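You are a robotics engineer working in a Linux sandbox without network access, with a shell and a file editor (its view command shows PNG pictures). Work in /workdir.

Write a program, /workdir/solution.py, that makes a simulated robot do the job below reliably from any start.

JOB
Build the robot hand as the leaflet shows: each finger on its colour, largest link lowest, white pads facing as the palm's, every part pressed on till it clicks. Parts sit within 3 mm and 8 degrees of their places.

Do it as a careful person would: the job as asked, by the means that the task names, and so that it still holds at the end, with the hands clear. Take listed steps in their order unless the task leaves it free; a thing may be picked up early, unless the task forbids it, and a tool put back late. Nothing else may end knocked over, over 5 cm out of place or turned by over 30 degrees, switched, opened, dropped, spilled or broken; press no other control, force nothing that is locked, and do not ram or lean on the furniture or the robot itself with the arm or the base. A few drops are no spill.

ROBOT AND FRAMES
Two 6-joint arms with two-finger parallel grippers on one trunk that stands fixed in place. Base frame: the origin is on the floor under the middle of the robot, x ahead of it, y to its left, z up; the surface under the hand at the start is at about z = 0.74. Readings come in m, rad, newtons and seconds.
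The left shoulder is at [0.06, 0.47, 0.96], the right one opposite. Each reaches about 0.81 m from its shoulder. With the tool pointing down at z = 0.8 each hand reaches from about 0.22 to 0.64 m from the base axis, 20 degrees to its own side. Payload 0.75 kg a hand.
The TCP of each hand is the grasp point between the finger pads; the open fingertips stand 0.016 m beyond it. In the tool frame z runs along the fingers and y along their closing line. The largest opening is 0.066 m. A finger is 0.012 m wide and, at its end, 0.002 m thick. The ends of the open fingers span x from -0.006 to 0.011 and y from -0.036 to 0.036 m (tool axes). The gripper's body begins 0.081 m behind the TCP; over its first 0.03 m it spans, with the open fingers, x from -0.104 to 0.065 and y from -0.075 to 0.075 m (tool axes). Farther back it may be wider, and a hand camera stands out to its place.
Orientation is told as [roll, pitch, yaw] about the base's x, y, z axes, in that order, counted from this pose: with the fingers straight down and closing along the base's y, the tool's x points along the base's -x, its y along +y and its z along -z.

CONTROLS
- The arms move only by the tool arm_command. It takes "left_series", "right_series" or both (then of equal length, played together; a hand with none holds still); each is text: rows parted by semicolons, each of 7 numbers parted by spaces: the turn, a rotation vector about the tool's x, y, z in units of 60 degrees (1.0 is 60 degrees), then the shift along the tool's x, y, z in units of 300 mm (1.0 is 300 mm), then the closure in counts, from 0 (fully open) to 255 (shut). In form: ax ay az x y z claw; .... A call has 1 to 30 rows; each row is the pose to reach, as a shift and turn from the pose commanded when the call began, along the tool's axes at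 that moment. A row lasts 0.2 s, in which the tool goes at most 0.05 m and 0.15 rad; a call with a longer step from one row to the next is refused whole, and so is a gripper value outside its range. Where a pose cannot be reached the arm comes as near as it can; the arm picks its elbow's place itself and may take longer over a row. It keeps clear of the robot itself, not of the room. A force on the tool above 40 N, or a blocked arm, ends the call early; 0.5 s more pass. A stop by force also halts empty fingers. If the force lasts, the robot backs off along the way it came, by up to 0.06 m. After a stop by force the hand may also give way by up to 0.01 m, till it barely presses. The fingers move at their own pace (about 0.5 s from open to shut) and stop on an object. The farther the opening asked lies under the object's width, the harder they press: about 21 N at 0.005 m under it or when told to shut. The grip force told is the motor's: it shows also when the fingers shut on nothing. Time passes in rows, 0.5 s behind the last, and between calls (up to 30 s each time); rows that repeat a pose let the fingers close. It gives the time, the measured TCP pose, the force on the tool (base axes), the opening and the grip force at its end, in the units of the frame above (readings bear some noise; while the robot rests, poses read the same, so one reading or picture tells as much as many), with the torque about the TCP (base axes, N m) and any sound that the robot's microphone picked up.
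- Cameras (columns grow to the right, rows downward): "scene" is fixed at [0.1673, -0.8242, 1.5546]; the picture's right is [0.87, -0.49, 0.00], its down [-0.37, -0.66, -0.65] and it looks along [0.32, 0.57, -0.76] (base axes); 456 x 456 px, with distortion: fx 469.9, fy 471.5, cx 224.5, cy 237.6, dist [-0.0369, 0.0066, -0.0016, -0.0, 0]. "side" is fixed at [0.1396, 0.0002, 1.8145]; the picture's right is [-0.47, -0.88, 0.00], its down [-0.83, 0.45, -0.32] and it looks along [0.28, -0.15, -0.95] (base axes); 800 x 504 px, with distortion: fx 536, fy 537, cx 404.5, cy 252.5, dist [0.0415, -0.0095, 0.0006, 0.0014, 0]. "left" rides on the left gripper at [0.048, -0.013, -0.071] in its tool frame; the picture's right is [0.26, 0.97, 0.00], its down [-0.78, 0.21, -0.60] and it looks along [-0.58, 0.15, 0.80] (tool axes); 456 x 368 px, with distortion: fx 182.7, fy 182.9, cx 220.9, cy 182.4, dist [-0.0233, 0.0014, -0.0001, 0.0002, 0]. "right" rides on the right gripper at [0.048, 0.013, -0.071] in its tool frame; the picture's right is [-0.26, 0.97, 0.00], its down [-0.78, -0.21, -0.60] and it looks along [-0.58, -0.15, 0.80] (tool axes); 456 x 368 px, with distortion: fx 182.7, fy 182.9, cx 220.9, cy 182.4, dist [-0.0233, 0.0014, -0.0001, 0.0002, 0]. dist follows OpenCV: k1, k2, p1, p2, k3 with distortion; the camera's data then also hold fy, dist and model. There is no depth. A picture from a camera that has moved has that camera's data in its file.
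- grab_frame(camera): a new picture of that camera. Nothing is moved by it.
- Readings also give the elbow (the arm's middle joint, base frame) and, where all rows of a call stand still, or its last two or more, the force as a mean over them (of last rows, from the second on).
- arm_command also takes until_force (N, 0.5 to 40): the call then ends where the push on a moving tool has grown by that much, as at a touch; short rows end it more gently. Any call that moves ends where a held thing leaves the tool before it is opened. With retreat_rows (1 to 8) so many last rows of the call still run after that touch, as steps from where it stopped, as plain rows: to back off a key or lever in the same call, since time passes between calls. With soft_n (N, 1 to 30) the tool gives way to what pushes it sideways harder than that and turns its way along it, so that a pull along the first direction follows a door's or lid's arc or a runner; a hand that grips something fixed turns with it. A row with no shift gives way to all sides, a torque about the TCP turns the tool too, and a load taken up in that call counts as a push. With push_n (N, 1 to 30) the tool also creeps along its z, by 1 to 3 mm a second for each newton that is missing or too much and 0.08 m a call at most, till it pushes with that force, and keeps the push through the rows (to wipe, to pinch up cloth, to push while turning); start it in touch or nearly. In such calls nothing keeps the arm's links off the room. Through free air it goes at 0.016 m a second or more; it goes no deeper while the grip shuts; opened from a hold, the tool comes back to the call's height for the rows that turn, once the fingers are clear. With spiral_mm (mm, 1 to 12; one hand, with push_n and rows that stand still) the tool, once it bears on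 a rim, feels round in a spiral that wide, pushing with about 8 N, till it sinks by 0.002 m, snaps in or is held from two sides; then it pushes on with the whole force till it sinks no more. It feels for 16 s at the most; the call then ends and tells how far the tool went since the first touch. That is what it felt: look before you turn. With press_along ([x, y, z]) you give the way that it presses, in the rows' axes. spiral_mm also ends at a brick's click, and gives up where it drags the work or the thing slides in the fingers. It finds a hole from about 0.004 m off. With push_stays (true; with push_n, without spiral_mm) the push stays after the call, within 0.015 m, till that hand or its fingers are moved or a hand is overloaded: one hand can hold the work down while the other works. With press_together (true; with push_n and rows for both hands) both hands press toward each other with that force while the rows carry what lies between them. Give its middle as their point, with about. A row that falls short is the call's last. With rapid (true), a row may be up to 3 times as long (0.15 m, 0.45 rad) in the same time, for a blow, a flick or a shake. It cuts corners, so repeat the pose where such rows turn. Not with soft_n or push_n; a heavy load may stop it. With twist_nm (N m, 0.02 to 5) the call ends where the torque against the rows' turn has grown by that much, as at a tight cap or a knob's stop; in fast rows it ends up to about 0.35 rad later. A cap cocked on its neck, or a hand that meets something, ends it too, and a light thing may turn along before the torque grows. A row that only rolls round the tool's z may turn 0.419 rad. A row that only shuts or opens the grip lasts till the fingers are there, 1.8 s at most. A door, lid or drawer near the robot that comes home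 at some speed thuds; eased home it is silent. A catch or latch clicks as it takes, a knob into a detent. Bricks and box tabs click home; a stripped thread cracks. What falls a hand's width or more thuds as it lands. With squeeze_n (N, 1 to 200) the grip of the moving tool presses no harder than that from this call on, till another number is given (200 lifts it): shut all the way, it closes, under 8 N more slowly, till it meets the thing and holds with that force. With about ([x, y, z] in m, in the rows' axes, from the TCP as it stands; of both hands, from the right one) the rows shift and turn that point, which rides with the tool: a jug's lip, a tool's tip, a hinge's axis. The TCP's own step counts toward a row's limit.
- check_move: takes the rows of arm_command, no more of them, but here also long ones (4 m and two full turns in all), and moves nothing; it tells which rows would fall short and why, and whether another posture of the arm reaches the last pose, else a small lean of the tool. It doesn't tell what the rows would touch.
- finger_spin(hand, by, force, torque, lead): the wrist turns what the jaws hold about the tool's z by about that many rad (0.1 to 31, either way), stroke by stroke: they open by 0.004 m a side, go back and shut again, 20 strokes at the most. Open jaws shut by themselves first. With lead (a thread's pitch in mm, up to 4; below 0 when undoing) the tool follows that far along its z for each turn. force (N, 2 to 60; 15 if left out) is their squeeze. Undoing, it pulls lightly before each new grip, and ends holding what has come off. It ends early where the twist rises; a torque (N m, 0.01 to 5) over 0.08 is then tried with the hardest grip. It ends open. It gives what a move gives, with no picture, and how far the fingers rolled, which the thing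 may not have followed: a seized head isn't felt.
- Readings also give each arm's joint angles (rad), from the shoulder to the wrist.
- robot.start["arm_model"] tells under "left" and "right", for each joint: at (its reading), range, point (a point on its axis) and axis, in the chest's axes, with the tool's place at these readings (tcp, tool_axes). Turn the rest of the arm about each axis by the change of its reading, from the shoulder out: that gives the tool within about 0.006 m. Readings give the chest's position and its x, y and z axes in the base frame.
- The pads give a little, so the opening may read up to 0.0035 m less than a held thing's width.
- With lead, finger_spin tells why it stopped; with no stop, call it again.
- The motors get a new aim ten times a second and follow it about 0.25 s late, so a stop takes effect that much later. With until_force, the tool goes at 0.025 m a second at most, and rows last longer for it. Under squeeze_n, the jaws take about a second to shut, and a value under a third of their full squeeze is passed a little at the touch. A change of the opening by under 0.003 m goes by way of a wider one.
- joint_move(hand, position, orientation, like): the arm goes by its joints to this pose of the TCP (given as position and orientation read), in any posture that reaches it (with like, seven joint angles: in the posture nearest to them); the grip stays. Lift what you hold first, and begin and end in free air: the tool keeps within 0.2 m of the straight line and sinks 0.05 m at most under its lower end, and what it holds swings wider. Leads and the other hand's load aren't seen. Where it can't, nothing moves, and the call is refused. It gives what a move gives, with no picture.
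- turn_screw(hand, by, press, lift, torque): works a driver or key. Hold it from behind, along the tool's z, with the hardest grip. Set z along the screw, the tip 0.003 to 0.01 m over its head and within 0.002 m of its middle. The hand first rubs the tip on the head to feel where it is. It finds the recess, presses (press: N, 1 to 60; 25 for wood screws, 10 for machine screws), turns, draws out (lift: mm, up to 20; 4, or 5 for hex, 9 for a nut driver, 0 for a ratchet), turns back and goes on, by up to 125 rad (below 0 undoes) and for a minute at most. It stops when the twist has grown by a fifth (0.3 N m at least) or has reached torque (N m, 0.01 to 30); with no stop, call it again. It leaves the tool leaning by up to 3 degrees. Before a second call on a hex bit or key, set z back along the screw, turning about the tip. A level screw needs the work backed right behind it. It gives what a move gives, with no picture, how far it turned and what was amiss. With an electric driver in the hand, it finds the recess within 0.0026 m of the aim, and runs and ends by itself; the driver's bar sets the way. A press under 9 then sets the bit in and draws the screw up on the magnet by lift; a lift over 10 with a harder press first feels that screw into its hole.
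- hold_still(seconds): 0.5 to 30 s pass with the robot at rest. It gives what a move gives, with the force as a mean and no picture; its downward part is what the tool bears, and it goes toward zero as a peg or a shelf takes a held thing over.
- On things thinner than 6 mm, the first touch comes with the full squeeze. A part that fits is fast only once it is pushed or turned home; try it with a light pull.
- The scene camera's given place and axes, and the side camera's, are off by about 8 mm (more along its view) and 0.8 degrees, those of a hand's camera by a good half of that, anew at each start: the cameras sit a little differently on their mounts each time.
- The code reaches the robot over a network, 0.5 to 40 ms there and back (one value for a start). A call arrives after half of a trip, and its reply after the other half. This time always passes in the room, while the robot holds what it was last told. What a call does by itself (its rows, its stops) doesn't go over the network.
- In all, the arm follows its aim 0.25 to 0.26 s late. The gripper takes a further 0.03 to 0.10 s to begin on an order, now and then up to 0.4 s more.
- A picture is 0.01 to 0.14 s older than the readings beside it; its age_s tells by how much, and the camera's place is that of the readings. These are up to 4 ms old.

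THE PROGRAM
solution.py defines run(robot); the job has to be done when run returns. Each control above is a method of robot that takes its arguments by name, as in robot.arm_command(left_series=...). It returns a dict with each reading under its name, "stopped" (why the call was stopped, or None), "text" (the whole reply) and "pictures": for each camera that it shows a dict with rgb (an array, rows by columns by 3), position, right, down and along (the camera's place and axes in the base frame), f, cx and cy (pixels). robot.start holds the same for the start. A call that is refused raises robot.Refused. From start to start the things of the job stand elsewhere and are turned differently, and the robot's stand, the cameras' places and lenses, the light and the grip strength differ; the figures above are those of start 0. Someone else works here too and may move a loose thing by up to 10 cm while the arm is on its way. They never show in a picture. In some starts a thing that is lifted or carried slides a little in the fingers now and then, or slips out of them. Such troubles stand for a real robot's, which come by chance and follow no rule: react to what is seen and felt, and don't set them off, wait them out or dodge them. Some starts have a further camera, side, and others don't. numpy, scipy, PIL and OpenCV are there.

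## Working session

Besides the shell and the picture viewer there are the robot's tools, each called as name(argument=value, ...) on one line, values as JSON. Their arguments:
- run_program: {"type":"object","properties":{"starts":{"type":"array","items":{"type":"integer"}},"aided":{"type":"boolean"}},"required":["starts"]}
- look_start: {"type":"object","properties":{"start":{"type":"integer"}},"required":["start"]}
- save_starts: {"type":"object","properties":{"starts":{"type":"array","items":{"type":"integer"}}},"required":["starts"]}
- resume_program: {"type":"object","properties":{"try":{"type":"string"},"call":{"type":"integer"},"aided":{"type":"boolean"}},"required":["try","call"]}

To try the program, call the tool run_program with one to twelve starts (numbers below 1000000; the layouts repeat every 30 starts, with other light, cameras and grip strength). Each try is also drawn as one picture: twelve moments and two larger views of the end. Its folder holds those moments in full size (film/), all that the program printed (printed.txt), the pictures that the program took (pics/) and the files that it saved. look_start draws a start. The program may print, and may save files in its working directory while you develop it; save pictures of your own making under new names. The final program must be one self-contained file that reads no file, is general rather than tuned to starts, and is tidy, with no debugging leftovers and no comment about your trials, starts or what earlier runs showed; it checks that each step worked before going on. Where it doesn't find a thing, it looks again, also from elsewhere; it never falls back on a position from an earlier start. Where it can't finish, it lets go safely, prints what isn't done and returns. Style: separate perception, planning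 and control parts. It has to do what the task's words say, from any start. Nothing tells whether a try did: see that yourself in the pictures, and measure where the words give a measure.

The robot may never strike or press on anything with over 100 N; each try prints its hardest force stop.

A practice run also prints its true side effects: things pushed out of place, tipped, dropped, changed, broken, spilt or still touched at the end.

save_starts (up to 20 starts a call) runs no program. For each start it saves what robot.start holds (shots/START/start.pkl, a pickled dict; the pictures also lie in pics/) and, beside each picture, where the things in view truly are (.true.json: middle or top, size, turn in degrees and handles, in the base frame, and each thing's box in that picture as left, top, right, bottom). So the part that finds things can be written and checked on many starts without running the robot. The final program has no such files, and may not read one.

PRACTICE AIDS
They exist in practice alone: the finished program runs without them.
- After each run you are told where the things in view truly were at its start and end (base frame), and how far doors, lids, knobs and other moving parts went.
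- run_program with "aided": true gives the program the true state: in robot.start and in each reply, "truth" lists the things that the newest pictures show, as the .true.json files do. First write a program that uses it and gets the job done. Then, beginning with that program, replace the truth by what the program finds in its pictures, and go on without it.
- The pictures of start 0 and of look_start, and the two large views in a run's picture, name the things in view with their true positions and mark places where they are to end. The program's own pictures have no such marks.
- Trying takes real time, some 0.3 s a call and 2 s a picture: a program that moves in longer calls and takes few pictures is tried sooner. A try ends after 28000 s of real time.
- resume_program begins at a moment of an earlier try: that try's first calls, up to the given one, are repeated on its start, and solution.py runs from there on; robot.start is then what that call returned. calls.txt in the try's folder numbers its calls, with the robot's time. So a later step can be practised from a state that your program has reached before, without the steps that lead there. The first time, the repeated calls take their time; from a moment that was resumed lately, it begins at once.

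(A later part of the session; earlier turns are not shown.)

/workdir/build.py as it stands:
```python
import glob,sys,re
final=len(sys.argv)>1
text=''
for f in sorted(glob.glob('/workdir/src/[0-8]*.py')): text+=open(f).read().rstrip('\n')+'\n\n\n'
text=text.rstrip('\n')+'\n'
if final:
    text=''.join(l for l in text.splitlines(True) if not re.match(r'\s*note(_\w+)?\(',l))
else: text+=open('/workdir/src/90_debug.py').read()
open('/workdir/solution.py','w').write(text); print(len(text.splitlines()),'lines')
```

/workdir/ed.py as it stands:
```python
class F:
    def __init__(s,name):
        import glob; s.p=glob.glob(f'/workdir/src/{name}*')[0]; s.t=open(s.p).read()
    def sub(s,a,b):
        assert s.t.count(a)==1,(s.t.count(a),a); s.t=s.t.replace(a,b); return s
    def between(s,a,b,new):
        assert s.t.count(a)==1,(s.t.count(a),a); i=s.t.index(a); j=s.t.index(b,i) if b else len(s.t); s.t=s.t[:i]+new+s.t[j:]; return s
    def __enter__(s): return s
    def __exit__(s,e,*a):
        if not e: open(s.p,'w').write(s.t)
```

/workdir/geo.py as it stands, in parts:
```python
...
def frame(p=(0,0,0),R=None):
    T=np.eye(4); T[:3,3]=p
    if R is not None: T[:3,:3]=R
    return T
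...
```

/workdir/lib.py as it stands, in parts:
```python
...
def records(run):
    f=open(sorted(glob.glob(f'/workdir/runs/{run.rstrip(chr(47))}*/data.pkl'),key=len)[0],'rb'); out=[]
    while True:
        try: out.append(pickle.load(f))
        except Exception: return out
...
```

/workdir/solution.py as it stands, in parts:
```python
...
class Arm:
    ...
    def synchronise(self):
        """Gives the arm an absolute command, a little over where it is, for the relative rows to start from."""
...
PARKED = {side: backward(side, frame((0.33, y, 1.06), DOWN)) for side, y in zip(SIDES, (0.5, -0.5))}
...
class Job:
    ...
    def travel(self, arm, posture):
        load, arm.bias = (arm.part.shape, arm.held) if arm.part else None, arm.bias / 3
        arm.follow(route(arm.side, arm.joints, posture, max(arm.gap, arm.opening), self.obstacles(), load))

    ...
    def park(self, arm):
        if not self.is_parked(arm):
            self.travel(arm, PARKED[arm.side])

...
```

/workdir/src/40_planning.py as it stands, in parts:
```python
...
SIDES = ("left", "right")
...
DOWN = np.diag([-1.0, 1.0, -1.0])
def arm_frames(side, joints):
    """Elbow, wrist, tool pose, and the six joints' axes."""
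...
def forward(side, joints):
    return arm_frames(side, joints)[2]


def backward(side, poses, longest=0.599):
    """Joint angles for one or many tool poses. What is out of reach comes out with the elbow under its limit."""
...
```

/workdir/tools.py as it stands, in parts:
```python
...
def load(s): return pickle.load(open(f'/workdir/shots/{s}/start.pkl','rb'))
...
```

resume_program(try="038_start536", call=126)

```text
start 536: the program ran to its end; ended at 234 s after 2 calls; force stops 1, the hardest at 57 N; side effects: none; picture: runs/040_start536/film.png
truly, at the start (base frame, m): red knuckle middle [0.293, -0.241, 0.768], turned -27.0 degrees; red long link middle [0.21, -0.531, 0.763], turned 178.0 degrees; red short link middle [0.54, -0.192, 0.758], turned -7.0 degrees; fingertip middle [0.339, 0.043, 0.755], turned -114.0 degrees; green knuckle middle [0.524, -0.108, 0.768], turned 81.0 degrees; green long link middle [0.496, -0.296, 0.763], turned -34.0 degrees; green short link middle [0.391, 0.196, 0.758], turned 135.0 degrees; fingertip middle [0.289, -0.311, 0.755], turned -58.0 degrees; blue knuckle middle [0.287, -0.385, 0.768], turned -86.0 degrees; blue long link middle [0.395, -0.479, 0.763], turned 78.0 degrees; blue short link middle [0.256, -0.143, 0.758], turned -164.0 degrees; fingertip middle [0.464, 0.032, 0.755], turned 59.0 degrees; yellow knuckle middle [0.455, -0.102, 0.768], turned 107.0 degrees; yellow long link middle [0.422, -0.558, 0.763], turned -140.0 degrees; yellow short link middle [0.625, 0.154, 0.758], turned -49.0 degrees; fingertip middle [0.482, -0.161, 0.755], turned 129.0 degrees
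truly, at the end (base frame, m): red knuckle middle [0.293, -0.241, 0.768], turned -27.0 degrees; red long link middle [0.21, -0.531, 0.763], turned 178.0 degrees; red short link middle [0.54, -0.192, 0.758], turned -7.0 degrees; fingertip middle [0.339, 0.043, 0.755], turned -114.0 degrees; green knuckle middle [0.524, -0.108, 0.768], turned 81.0 degrees; green long link middle [0.496, -0.296, 0.763], turned -34.0 degrees; green short link middle [0.391, 0.196, 0.758], turned 135.0 degrees; fingertip middle [0.289, -0.311, 0.755], turned -58.0 degrees; blue knuckle middle [0.3, -0.443, 0.769], turned -81.0 degrees; blue long link middle [0.395, -0.479, 0.763], turned 78.0 degrees; blue short link middle [0.256, -0.143, 0.758], turned -164.0 degrees; fingertip middle [0.464, 0.032, 0.755], turned 59.0 degrees; yellow knuckle middle [0.377, -0.218, 0.821], turned -89.0 degrees; yellow long link middle [0.422, -0.558, 0.763], turned -140.0 degrees; yellow short link middle [0.625, 0.154, 0.758], turned -49.0 degrees; fingertip middle [0.482, -0.161, 0.755], turned 129.0 degrees
stopped in row 4 (right hand): the force on the tool passed its limit at 57 N (the readings are from after the stop); the commanded pose is now the measured one
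time_s: 233.6
left_position: [0.3225, 0.5028, 1.0653]
left_orientation: [0.003, 0.01, 0.012]
left_ft_force: [1.8, 0.0, 0.4]
left_wrist_torque: [-0.01, 0.06, 0.03]
left_finger_gap: 0.066
left_finger_force: 0.1
left_joint angles: [-0.122, -0.305, 0.0, 1.873, -0.003, 1.585, -0.112]
left_elbow: [0.025, 0.4656, 1.2643]
right_position: [0.2954, -0.4036, 0.8007]
right_orientation: [-0.012, 0.241, -0.003]
right_ft_force: [0.3, -0.6, 6.1]
right_wrist_torque: [-0.15, -0.1, -0.02]
right_finger_gap: 0.0485
right_finger_force: 0.1
right_joint angles: [0.237, 0.208, 0.0, 2.327, 0.061, 0.845, 0.194]
right_elbow: [0.1785, -0.4442, 1.2425]
right joints allow a turn about the tool's z of: [2.793, -3.142]
stops so far: 1, the hardest at 57 N
stopped in row 4 (right hand): the force on the tool passed its limit at 57 N (the readings are from after the stop); the commanded pose is now the measured one
```

```bash
cd /workdir && cp backup/final_c.py solution.py; python - <<'EOF'
import glob
for f in sorted(glob.glob('/workdir/runs/0[2-3]*/calls.txt')):
    L=[l.split() for l in open(f) if l.split() and l.split()[0].isdigit()]
    for a,b in zip(L,L[1:]):
        if b[3]=='joint_move' and float(b[1])-float(a[1])>1.6: print(f.split('/')[-2],b[0],round(float(b[1])-float(a[1]),1))
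EOF
```

```text
020_start2 164 4.2
020_start2 352 6.0
032_start519 286 4.2
032_start519 292 4.2
038_start536 480 4.7
038_start536 484 4.4
039_start536 480 4.7
039_start536 484 4.4
```

```bash
cd /workdir && sed -n 1,135p src/40_planning.py; grep -n " c16[0-9] \| c15[5-9] \| c34[5-9] \| c35[0-5] " runs/020_start2/log.txt | cut -c1-260; sed -n 278,296p runs/032_start519/calls.txt | paste -sd'|'
```

```text
# ======================================================================================================================
# Planning
# ======================================================================================================================

# ---- The arms' kinematics: waist, shoulder, elbow, forearm roll, wrist, hand roll ------------------------------------

SIDES = ("left", "right")
SHOULDERS = {"left": np.array([0.06, 0.47, 0.96]), "right": np.array([0.06, -0.47, 0.96])}
UPPER_ARM, FOREARM, HAND, CRANK = np.hypot(0.3, 0.06), 0.3, 0.2, np.arctan2(0.06, 0.3)
LOWEST = np.array([-2.0, -1.3, 0.55, -2.85, 0.3, -2.85])
HIGHEST = np.array([2.0, 1.2, 2.9, 2.85, 2.08, 2.85])
DOWN = np.diag([-1.0, 1.0, -1.0])


def arm_frames(side, joints):
    """Elbow, wrist, tool pose, and the six joints' axes."""
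    waist = turned(Z * joints[0])
    forearm = waist @ turned(Y * (joints[1] + joints[2]))
    rolled = forearm @ turned(Z * joints[3])
    hand = rolled @ turned(Y * joints[4]) @ turned(Z * joints[5])
    elbow = SHOULDERS[side] + UPPER_ARM * (waist @ turned(Y * (joints[1] + CRANK)))[:, 2]
    wrist = elbow + FOREARM * forearm[:, 2]
    axes = np.array([Z, waist[:, 1], waist[:, 1], forearm[:, 2], rolled[:, 1], hand[:, 2]])
    return elbow, wrist, frame(wrist + HAND * hand[:, 2], hand), axes


def forward(side, joints):
    return arm_frames(side, joints)[2]


def backward(side, poses, longest=0.599):
    """Joint angles for one or many tool poses. What is out of reach comes out with the elbow under its limit."""
    wrist = poses[..., :3, 3] - HAND * poses[..., :3, 2] - SHOULDERS[side]
    reach = np.clip(length(wrist), 0.05, longest)
    waist, slope = np.arctan2(wrist[..., 1], wrist[..., 0]), np.arccos(wrist[..., 2] / length(wrist))
    upper = slope - np.arccos((UPPER_ARM ** 2 + reach ** 2 - FOREARM ** 2) / (2 * UPPER_ARM * reach))
    lower = slope + np.arccos((FOREARM ** 2 + reach ** 2 - UPPER_ARM ** 2) / (2 * FOREARM * reach))
    along = np.stack([np.cos(waist) * np.sin(lower), np.sin(waist) * np.sin(lower), np.cos(lower)], -1)
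    across = np.stack([-np.sin(waist), np.cos(waist), 0 * waist], -1)
    hand = np.stack([np.cross(across, along), across, along], -2) @ poses[..., :3, :3]
    return np.stack([waist, upper - CRANK, lower - upper + CRANK, np.arctan2(hand[..., 1, 2], hand[..., 0, 2]),
                     np.arccos(np.clip(hand[..., 2, 2], -1, 1)), np.arctan2(hand[..., 2, 1], -hand[..., 2, 0])], -1)


def in_reach(point):
    return min(length(point - shoulder) for shoulder in SHOULDERS.values()) < UPPER_ARM + FOREARM + HAND


def strain(joints):
    """What postures cost: nothing when easy, some when stretched or twisted, infinity beyond the limits."""
    cost = (2 * np.maximum(1 - joints[..., 2], 0) + 2 * np.maximum(0.6 - joints[..., 4], 0)
            + 0.15 * joints[..., 3] ** 2 + 0.03 * joints[..., 5] ** 2)
    return np.where(((joints > LOWEST) & (joints < HIGHEST)).all(-1), cost, np.inf)


@dataclass
class Sighting:
    """The palm's pose in a hand camera's frame at these joint readings. It is surest at the point (palm frame)."""
    side: str
    reading: np.ndarray
    palm: np.ndarray
    point: np.ndarray


def calibrate(sightings, mounts):
    """The zero errors of the arms' joints, the cameras' poses in the tool frames and the palm's pose.

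    mounts are the cameras' poses as the jaws told them, which leaves open how they are turned about the jaws' tips.
    """
    spreads = np.tile([0.03, 0.025, 0.025, 0.06, 0.05, 0.07] + [0.001] * 3 + [0.012] * 3, 2)

    def unpack(x):
        arms = dict(zip(SIDES, x[:24].reshape(2, 12)))
        eyes = {side: frame(its[6:9]) @ turned_about(PINCH, its[9:]) @ mounts[side] for side, its in arms.items()}
        return {side: its[:6] for side, its in arms.items()}, eyes, frame(x[24:27], turned(Z * x[27]))

    def misses(x):
        errors, eyes, palm = unpack(x)
        tools = np.array([forward(its.side, its.reading + errors[its.side]) for its in sightings])
        palms = tools @ [eyes[its.side] @ its.palm for its in sightings]
        return np.concatenate([x[:24] / spreads, [(x[26] - TABLE) / 0.001],
                               ((palms - palm) @ points)[:, :3].ravel() / 0.002,
                               turn_of(palms[:, :3, :3] @ palm[:3, :3].T).ravel() / 0.012,
                               (tools - as_read)[:, :3, 3].ravel() / (0.004 * len(sightings) ** 0.5)])

    points = np.array([[*its.point, 1] for its in sightings])[..., None]
    as_read = np.array([forward(its.side, its.reading) for its in sightings])
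    guess = as_read[0] @ mounts[sightings[0].side] @ sightings[0].palm
    start = np.concatenate([np.zeros(24), guess[:2, 3], [TABLE, heading(guess[:3, 0])]])
    return unpack(least_squares(misses, start, loss="soft_l1", f_scale=1.5, x_scale="jac", ftol=1e-4).x)


# ---- Room to move ----------------------------------------------------------------------------------------------------

OPEN_GAP, ARM_RADIUS, ROOMY = 0.066, 0.045, 0.04


class Obstacles:
    """What the arms keep clear of: the given bodies, the robot's own trunk and the table."""

    def __init__(self, bodies):
        self.tree = KDTree(np.vstack([np.empty((0, 3))] + [apply(pose, shape.cloud) for shape, pose in bodies]))

    def clearance(self, shape, pose):
        """How far a body is from the bodies and the trunk, up to ROOMY."""
        centre, trunk = apply(pose, shape.centre), trunk_shape()
        local = apply(inverse(pose), self.tree.data[self.tree.query_ball_point(centre, shape.radius + ROOMY)])
        local = local[((local > shape.corners.min(0) - ROOMY) & (local < shape.corners.max(0) + ROOMY)).all(1)]
        clearance, front = shape.clearance(local).min(initial=ROOMY), trunk.corners[:, 0].max() + ROOMY
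        if apply(pose, shape.corners)[:, 0].min() < front:
            points = apply(pose, shape.cloud)
            clearance = trunk.clearance(points[points[:, 0] < front]).min(initial=clearance)
        return clearance

    def room(self, side, joints, gap):
        """How far the gripper and the forearm are from everything, up to ROOMY."""
        elbow, wrist, tool, _ = arm_frames(side, joints)
        gripper = gripper_shape(round(gap * 1000))
        forearm = self.tree.query(np.linspace(elbow, wrist, 9), distance_upper_bound=ARM_RADIUS + ROOMY)[0]
        return min(self.clearance(gripper, tool), forearm.min() - ARM_RADIUS,
                   apply(tool, gripper.corners)[:, 2].min() - TABLE)


def straight(side, start, goal):
    """The postures that take the tool from one pose to another on a straight line."""
    shift, turn = goal[:3, 3] - start[:3, 3], turn_of(goal[:3, :3] @ start[:3, :3].T)
    shares = np.linspace(0, 1, int(max(length(shift) / 0.008, length(turn) / 0.05)) + 2)[1:]
    return backward(side, np.array([frame(start[:3, 3] + s * shift, turned(s * turn) @ start[:3, :3]) for s in shares]))


def densified(path, step):
    """The same path, with no joint turning by more than the step from one posture to the next."""
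    legs = [np.linspace(a, b, int(np.abs(b - a).max() / step) + 2)[1:] for a, b in zip(path, path[1:])]
    return np.vstack([path[0]] + legs)

46: 995 493.6 c155 p44   reply ["left hand out of reach, approached as far as the arm can: row 3 (row 3: the arm would meet the robot's body; short by 0.005 m and 0.017 rad)"]
47: 995 493.6 c155 p44 MISHAP the arm does not get to its pose
48: 997 495.3 c157 p44   reply ["left hand out of reach, approached as far as the arm can: row 1 (row 1: the arm would meet the robot's body; short by 0.006 m and 0.017 rad)"]
49: 998 495.3 c157 p44 MISHAP it found no way there; nothing moved
50:1000 497.6 c159 p44   reply ["left hand out of reach, approached as far as the arm can: row 4 (row 4: the arm would meet the robot's body; short by 0.014 m and 0.0 rad)"]
51:1000 497.6 c159 p44 MISHAP it found no way there; nothing moved
52:1002 499.6 c161 p44   reply ["left hand out of reach, approached as far as the arm can: row 2 (row 2: the arm would meet the robot's body; short by 0.018 m and 0.017 rad)", "stopped in row 3 (left hand): the force on the tool passed its limit at 40 N (the r
53:1002 499.6 c161 p44 MISHAP stopped in row 3 (left hand): the force on the tool passed its limit at 40 N (the readings are from after the stop) (hand on the robot's body); the commanded pose is now the measured one
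54:1015 508.9 c166 p45 gone blue long link [336.3 -50.4 763.5] 7.62
55:1015 508.9 c166 p45 gone blue short link [310.2 119.5 758. ] 25.48
56:1015 508.9 c166 p45 gone yellow knuckle [273.1 -97.2 760.2] 10.80
57:1019 513.7 c167 p45   reply ['left hand out of reach, approached as far as the arm can: row 4 (row 4: joint 4 at its end (1 is at the shoulder); short by 0.023 m and 0.157 rad)']
58:1034 513.7 c168 p46 gone green short link [ 389.6 -101.6  758. ] 5.70
59:1034 513.7 c168 p46 gone fingertip [360.7  41.3 755. ] 5.23
60:1040 521.7 c169 p46   reply ["left hand out of reach, approached as far as the arm can: row 10 (row 10: the arm would meet the robot's body; short by 0.033 m and 0.0 rad)"]
170:1507 737.9 c346 p123 gone green short link [ 415.2 -159.2  758. ] 0.49
171:1507 737.9 c346 p123 STEP yellow knuckle right relay cost 7.2 face 90 tilt 52 h 27 [268.4 -86.8 758.6]  LYING [0. 0. 0. 0.]
172:1510 742.5 c349 p123   reply ["right hand out of reach, approached as far as the arm can: row 1 (row 1: the arm would meet the robot's body; short by 0.004 m and 0.0 rad)"]
173:1510 742.5 c349 p123    grip [ 0.2 -0.3 18.5] [ 0. -0.  0.] F [-0.6 -3.9  1.6]
174:1510 742.5 c349 p123 MISHAP the jaws came down on something
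175:1512 744.1 c351 p123   reply ['left hand out of reach, approached as far as the arm can: row 1 (row 1: joint 5 at its end (1 is at the shoulder); short by 0.013 m and 0.087 rad)']
278 599.6 s grab_frame|279 607.1 s arm_command|280 607.1 s grab_frame|281 609.8 s arm_command|282 610.9 s arm_command|283 612.4 s arm_command|284 613.4 s arm_command|285 614.9 s arm_command|286 619.1 s joint_move|287 624.1 s arm_command|288 624.1 s grab_frame|289 630.8 s arm_command|290 631.7 s arm_command|291 633.2 s arm_command|292 637.4 s joint_move|293 639.1 s arm_command|294 639.2 s grab_frame|295 641.6 s arm_command|296 641.6 s grab_frame
```

```bash
cd /workdir && OMP_NUM_THREADS=1 python - <<'EOF'
from lib import *
np.set_printoptions(linewidth=200,suppress=True,precision=2)
for r in records('020_start2/'):
    if r[0]=='move' and (158<=r[1]<=170 or 347<=r[1]<=356): print(r[1],r[2],'cmd',r[3],'read',r[4],forward(r[2],r[4])[:3,3],r[10],[e[:90] for e in r[11]])
EOF
```

```text
158 left cmd [-1.37  0.72  1.31  0.71  0.77 -1.39] read [-1.33  0.86  1.34  0.8   0.71 -1.49] [ 0.29 -0.07  0.77] 2 []
159 left cmd [-1.37  0.72  1.31  0.71  0.77 -1.39] read [-1.33  0.89  1.33  0.84  0.69 -1.58] [ 0.29 -0.07  0.76] 6 ['left hand out of reach, approached as far as the arm can: row 4 (row 4: the arm would meet']
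160 left cmd [-1.37  0.72  1.31  0.71  0.77 -1.39] read [-1.33  0.89  1.32  0.84  0.69 -1.58] [ 0.29 -0.07  0.76] 2 []
161 left cmd [-1.37  0.75  1.33  0.75  0.74 -1.48] read [-1.33  0.91  1.31  0.88  0.69 -1.62] [ 0.29 -0.08  0.76] 6 ['left hand out of reach, approached as far as the arm can: row 2 (row 2: the arm would meet', 'stopped in row 3 (left hand): the force on the tool passed its limit at 40 N (the readings']
162 left cmd [-1.33  0.91  1.31  0.88  0.69 -1.62] read [-1.33  0.91  1.31  0.88  0.69 -1.62] [ 0.29 -0.08  0.76] 2 []
163 left cmd [-1.37  0.76  1.32  0.79  0.74 -1.52] read [-1.37  0.78  1.32  0.78  0.75 -1.52] [ 0.27 -0.09  0.82] 6 []
165 left cmd [-1.47  0.5   1.38  0.49  1.1  -1.52] read [-1.47  0.53  1.39  0.49  1.09 -1.52] [ 0.19 -0.04  0.91] 5 []
167 left cmd [-1.02  0.39  1.48 -0.3   0.95 -0.57] read [-1.23  0.47  1.44  0.08  1.01 -1.02] [ 0.25 -0.01  0.91] 6 ['left hand out of reach, approached as far as the arm can: row 4 (row 4: joint 4 at its end']
169 left cmd [-1.35  0.73  1.41  0.84  0.66 -1.87] read [-1.46  0.85  1.24  0.9   1.02 -1.87] [ 0.26 -0.07  0.82] 11 ['left hand out of reach, approached as far as the arm can: row 10 (row 10: the arm would me']
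347 right cmd [ 1.37  0.7   1.56 -0.64  1.21  2.3 ] read [ 1.36  0.7   1.57 -0.62  1.22  2.28] [ 0.26 -0.08  0.8 ] 3 []
348 right cmd [ 1.37  0.73  1.56 -0.65  1.2   2.32] read [ 1.36  0.73  1.57 -0.64  1.2   2.3 ] [ 0.26 -0.08  0.78] 4 []
349 right cmd [ 1.37  0.77  1.56 -0.66  1.17  2.34] read [ 1.36  0.73  1.57 -0.64  1.2   2.3 ] [ 0.26 -0.08  0.78] 5 ['right hand out of reach, approached as far as the arm can: row 1 (row 1: the arm would mee']
350 left cmd [ 0.15 -0.32  1.88 -0.05  1.6   0.03] read [-0.39  0.55  1.58  0.52  1.82 -0.34] [0.4  0.43 0.91] 2 []
351 left cmd [-0.37  0.43  1.55  0.52  1.89 -0.25] read [-0.39  0.56  1.58  0.53  1.82 -0.34] [0.4  0.43 0.91] 13 ['left hand out of reach, approached as far as the arm can: row 1 (row 1: joint 5 at its end']
353 right cmd [ 1.37  0.77  1.56 -0.66  1.17  2.34] read [ 1.36  0.73  1.57 -0.64  1.2   2.3 ] [ 0.26 -0.08  0.78] 2 []
354 right cmd [ 1.37  0.62  1.56 -0.63  1.27  2.26] read [ 1.36  0.62  1.55 -0.61  1.31  2.22] [ 0.26 -0.08  0.84] 6 []
356 left cmd [ 0.15 -0.32  1.88 -0.05  1.6   0.03] read [ 0.14 -0.3   1.88 -0.05  1.61  0.03] [0.32 0.5  1.06] 9 []
```

```bash
cd /workdir && OMP_NUM_THREADS=1 python - <<'EOF'
from lib import *
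np.set_printoptions(linewidth=200,suppress=True,precision=3)
for side,p,o,j in [('right',[0.2117, 0.0559, 0.8425],[0.01, 0.522, -0.605],[1.11, 0.752, 0.0, 1.241, 0.576, 1.126, 1.47]),('right',[0.2954, -0.4036, 0.8007],[-0.012, 0.241, -0.003],[0.237, 0.208, 0.0, 2.327, 0.061, 0.845, 0.194]),('left',[0.329, 0.1292, 1.0464],[0.012, 0.009, -0.003],[0.902, 0.271, 0.0, 1.257, 0.0, 1.63, 0.899]),('left',[0.3245, 0.4997, 1.0617],[-0.002, 0.016, 0.009],[-0.113, -0.297, 0.0, 1.876, 0.0, 1.578, -0.105])]:
    print(side,np.insert(backward(side,frame(p,Rotation.from_euler('xyz',o).as_matrix()@DOWN)),2,0),np.array(j))
s=pickle.load(open(sorted(glob.glob('shots/*/start.pkl'))[0],'rb'))
for side in SIDES:
    m=s['arm_model'][side]; print(side)
    J=m['joints'] if isinstance(m,dict) and 'joints' in m else m
    q=backward(side,frame(s[side+'_position'],Rotation.from_euler('xyz',s[side+'_orientation']).as_matrix()@DOWN)); print(q); print(arm_frames(side,q)[3])
    for j in (J if isinstance(J,list) else J.items()): print('  ',j)
print([k for k in s if 'joint' in k])
EOF
```

```text
right [1.109 0.75  0.    1.242 0.576 1.128 1.47 ] [1.11  0.752 0.    1.241 0.576 1.126 1.47 ]
right [0.238 0.206 0.    2.328 0.061 0.845 0.194] [0.237 0.208 0.    2.327 0.061 0.845 0.194]
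left [-0.903  0.269  0.     1.259  0.     1.629 -0.9  ] [0.902 0.271 0.    1.257 0.    1.63  0.899]
left [ 0.112 -0.298  0.     1.877 -0.     1.578  0.103] [-0.113 -0.297  0.     1.876  0.     1.578 -0.105]
left
[-0.903  0.269  1.259  0.     1.629 -0.9  ]
[[ 0.     0.     1.   ]
 [ 0.785  0.619  0.   ]
 [ 0.785  0.619  0.   ]
 [ 0.619 -0.784  0.044]
 [ 0.785  0.619  0.   ]
 [-0.009  0.012 -1.   ]]
   ('at', [0.90268, 0.26965, 0.0, 1.25751, 0.0, 1.63066, 0.89867])
   ('range', [[-3.05433, 3.05433], [-1.81514, 1.22173], [0.0, 0.0], [0.03491, 3.10669], [-3.05433, 3.05433], [-1.8326, 2.19911], [-3.05433, 3.05433]])
   ('point', [[0.06, 0.47, -0.048], [0.06, 0.47, 0.0], [0.06, 0.47, 0.0], [0.1451, 0.3622, 0.2733], [0.2689, 0.2053, 0.282], [0.3308, 0.1269, 0.2864], [0.3297, 0.1283, 0.1816]])
   ('axis', [[0.0, 0.0, -1.0], [0.785, 0.6195, 0.0], [0.0, 0.0, 0.0], [0.785, 0.6195, 0.0], [-0.6189, 0.7842, -0.0436], [0.785, 0.6195, -0.0001], [0.0101, -0.0128, 0.9999]])
   ('slides', [False, False, False, False, False, False, False])
   ('tcp', [0.3288, 0.1295, 0.0866])
   ('tool_axes', [[-1.0, 0.0033, 0.0094], [0.0034, 0.9999, 0.0127], [-0.0094, 0.0128, -0.9999]])
right
[0.48  0.197 1.413 0.    1.546 0.478]
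[[ 0.     0.     1.   ]
 [-0.462  0.887  0.   ]
 [-0.462  0.887  0.   ]
 [ 0.886  0.462 -0.04 ]
 [-0.462  0.887  0.   ]
 [-0.014 -0.007 -1.   ]]
   ('at', [0.48084, 0.19949, 0.0, 1.41197, 0.0, 1.54636, 0.4777])
   ('range', [[-3.05433, 3.05433], [-1.81514, 1.22173], [0.0, 0.0], [0.03491, 3.10669], [-3.05433, 3.05433], [-1.8326, 2.19911], [-3.05433, 3.05433]])
   ('point', [[0.06, -0.47, -0.0481], [0.06, -0.47, 0.0], [0.06, -0.47, 0.0], [0.1645, -0.4155, 0.2822], [0.3416, -0.3231, 0.2741], [0.4302, -0.2768, 0.27], [0.4287, -0.2776, 0.1653]])
   ('axis', [[0.0, 0.0, 1.0], [-0.4625, 0.8866, 0.0], [0.0, 0.0, 0.0], [-0.4625, 0.8866, 0.0], [0.8859, 0.4622, -0.0408], [-0.4625, 0.8866, 0.0], [-0.0144, -0.0075, -0.9999]])
   ('slides', [False, False, False, False, False, False, False])
   ('tcp', [0.4274, -0.2783, 0.0703])
   ('tool_axes', [[-0.9999, -0.0023, 0.0136], [-0.0024, 1.0, -0.0074], [-0.0136, -0.0075, -0.9999]])
['left_joint angles', 'right_joint angles']
```

```bash
cd /workdir && python - <<'EOF'
import sys; sys.path.append('/workdir')
from ed import F
with F('50') as f:
    f.sub('''FAST, SLOW, GENTLE =''','''SENSES = {"left": np.array([-1, 1, 1, -1, 1, -1]), "right": np.ones(6)}     # the left arm counts its angles mirrored
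FAST, SLOW, GENTLE =''')
    f.sub('like=np.insert(self.reading, 2, 0).tolist())','like=np.insert(SENSES[self.side] * self.reading, 2, 0).tolist())')
EOF
python build.py final && python lint.py && cp solution.py backup/final_d.py && rm -rf backup/src_final_d && cp -r src backup/src_final_d && diff backup/final_c.py backup/final_d.py; cat >> solution.py <<'EOF'


def run(robot):
    job = Job(robot)
    for arm in job.arms.values():
        arm.synchronise()
        job.park(arm)
    def state():
        r = robot.hold_still(seconds=0.5)
        return r["time_s"], r
    for tag, side, q4, q6 in (("new", "left", 1.0, -2.4), ("new", "left", -1.2, 2.6), ("new", "left", -1.5, -2.5), ("new", "right", 1.0, -2.4), ("old", "left", 1.0, -2.4)):
        arm = job.arms[side]
        if tag == "old":
            SENSES["left"] = np.ones(6)
        q = PARKED[side].copy(); q[3], q[4], q[5] = q4, 1.2, q6
        job.travel(arm, q)
        t0, _ = state(); arm.synchronise(); t1, r = state()
        print(tag, side, q4, q6, "took %.1f s" % (t1 - t0 - 0.5), np.round(r[side + "_joint angles"], 2))
EOF
```

```text
2260 lines
used once: ['__str__', 'NOTHING', 'run']
undefined: set()
attributes never read: set()
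long lines: []
1513a1514
> SENSES = {"left": np.array([-1, 1, 1, -1, 1, -1]), "right": np.ones(6)}     # the left arm counts its angles mirrored
1589c1590
<                   like=np.insert(self.reading, 2, 0).tolist())
---
>                   like=np.insert(SENSES[self.side] * self.reading, 2, 0).tolist())
```

resume_program(try="038_start536", call=2)

```text
start 536: the program ran to its end; ended at 58 s after 26 calls; force stops 0; side effects: none; picture: runs/041_start536/film.png
truly, at the start (base frame, m): red knuckle middle [0.293, -0.241, 0.768], turned -27.0 degrees; red long link middle [0.21, -0.531, 0.763], turned 178.0 degrees; red short link middle [0.54, -0.192, 0.758], turned -7.0 degrees; fingertip middle [0.339, 0.043, 0.755], turned -114.0 degrees; green knuckle middle [0.524, -0.108, 0.768], turned 81.0 degrees; green long link middle [0.496, -0.296, 0.763], turned -34.0 degrees; green short link middle [0.391, 0.196, 0.758], turned 135.0 degrees; fingertip middle [0.289, -0.311, 0.755], turned -58.0 degrees; blue knuckle middle [0.287, -0.385, 0.768], turned -86.0 degrees; blue long link middle [0.395, -0.479, 0.763], turned 78.0 degrees; blue short link middle [0.256, -0.143, 0.758], turned -164.0 degrees; fingertip middle [0.464, 0.032, 0.755], turned 59.0 degrees; yellow knuckle middle [0.455, -0.102, 0.768], turned 107.0 degrees; yellow long link middle [0.422, -0.558, 0.763], turned -140.0 degrees; yellow short link middle [0.625, 0.154, 0.758], turned -49.0 degrees; fingertip middle [0.482, -0.161, 0.755], turned 129.0 degrees
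truly, at the end (base frame, m): red knuckle middle [0.293, -0.241, 0.768], turned -27.0 degrees; red long link middle [0.21, -0.531, 0.763], turned 178.0 degrees; red short link middle [0.54, -0.192, 0.758], turned -7.0 degrees; fingertip middle [0.339, 0.043, 0.755], turned -114.0 degrees; green knuckle middle [0.524, -0.108, 0.768], turned 81.0 degrees; green long link middle [0.496, -0.296, 0.763], turned -34.0 degrees; green short link middle [0.391, 0.196, 0.758], turned 135.0 degrees; fingertip middle [0.289, -0.311, 0.755], turned -58.0 degrees; blue knuckle middle [0.287, -0.385, 0.768], turned -86.0 degrees; blue long link middle [0.395, -0.479, 0.763], turned 78.0 degrees; blue short link middle [0.256, -0.143, 0.758], turned -164.0 degrees; fingertip middle [0.464, 0.032, 0.755], turned 59.0 degrees; yellow knuckle middle [0.455, -0.102, 0.768], turned 107.0 degrees; yellow long link middle [0.422, -0.558, 0.763], turned -140.0 degrees; yellow short link middle [0.625, 0.154, 0.758], turned -49.0 degrees; fingertip middle [0.482, -0.161, 0.755], turned 129.0 degrees
new left 1.0 -2.4 took 1.3 s [-0.1  -0.28  0.    1.85 -0.99  1.22  2.38]
new left -1.2 2.6 took 1.4 s [-0.11 -0.3   0.    1.86  1.18  1.2  -2.57]
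new left -1.5 -2.5 took 1.3 s [-0.11 -0.28  0.    1.86  1.48  1.2   2.53]
new right 1.0 -2.4 took 1.3 s [-0.11 -0.28  0.    1.85  0.98  1.21 -2.38]
old left 1.0 -2.4 took 4.8 s [-0.12 -0.3   0.    1.85  2.16 -1.22 -0.78]
```

```bash
cd /workdir && cp backup/final_d.py solution.py && md5sum solution.py
```

```text
ad16dc0649185161313ecfc9fe0e2367  solution.py
```

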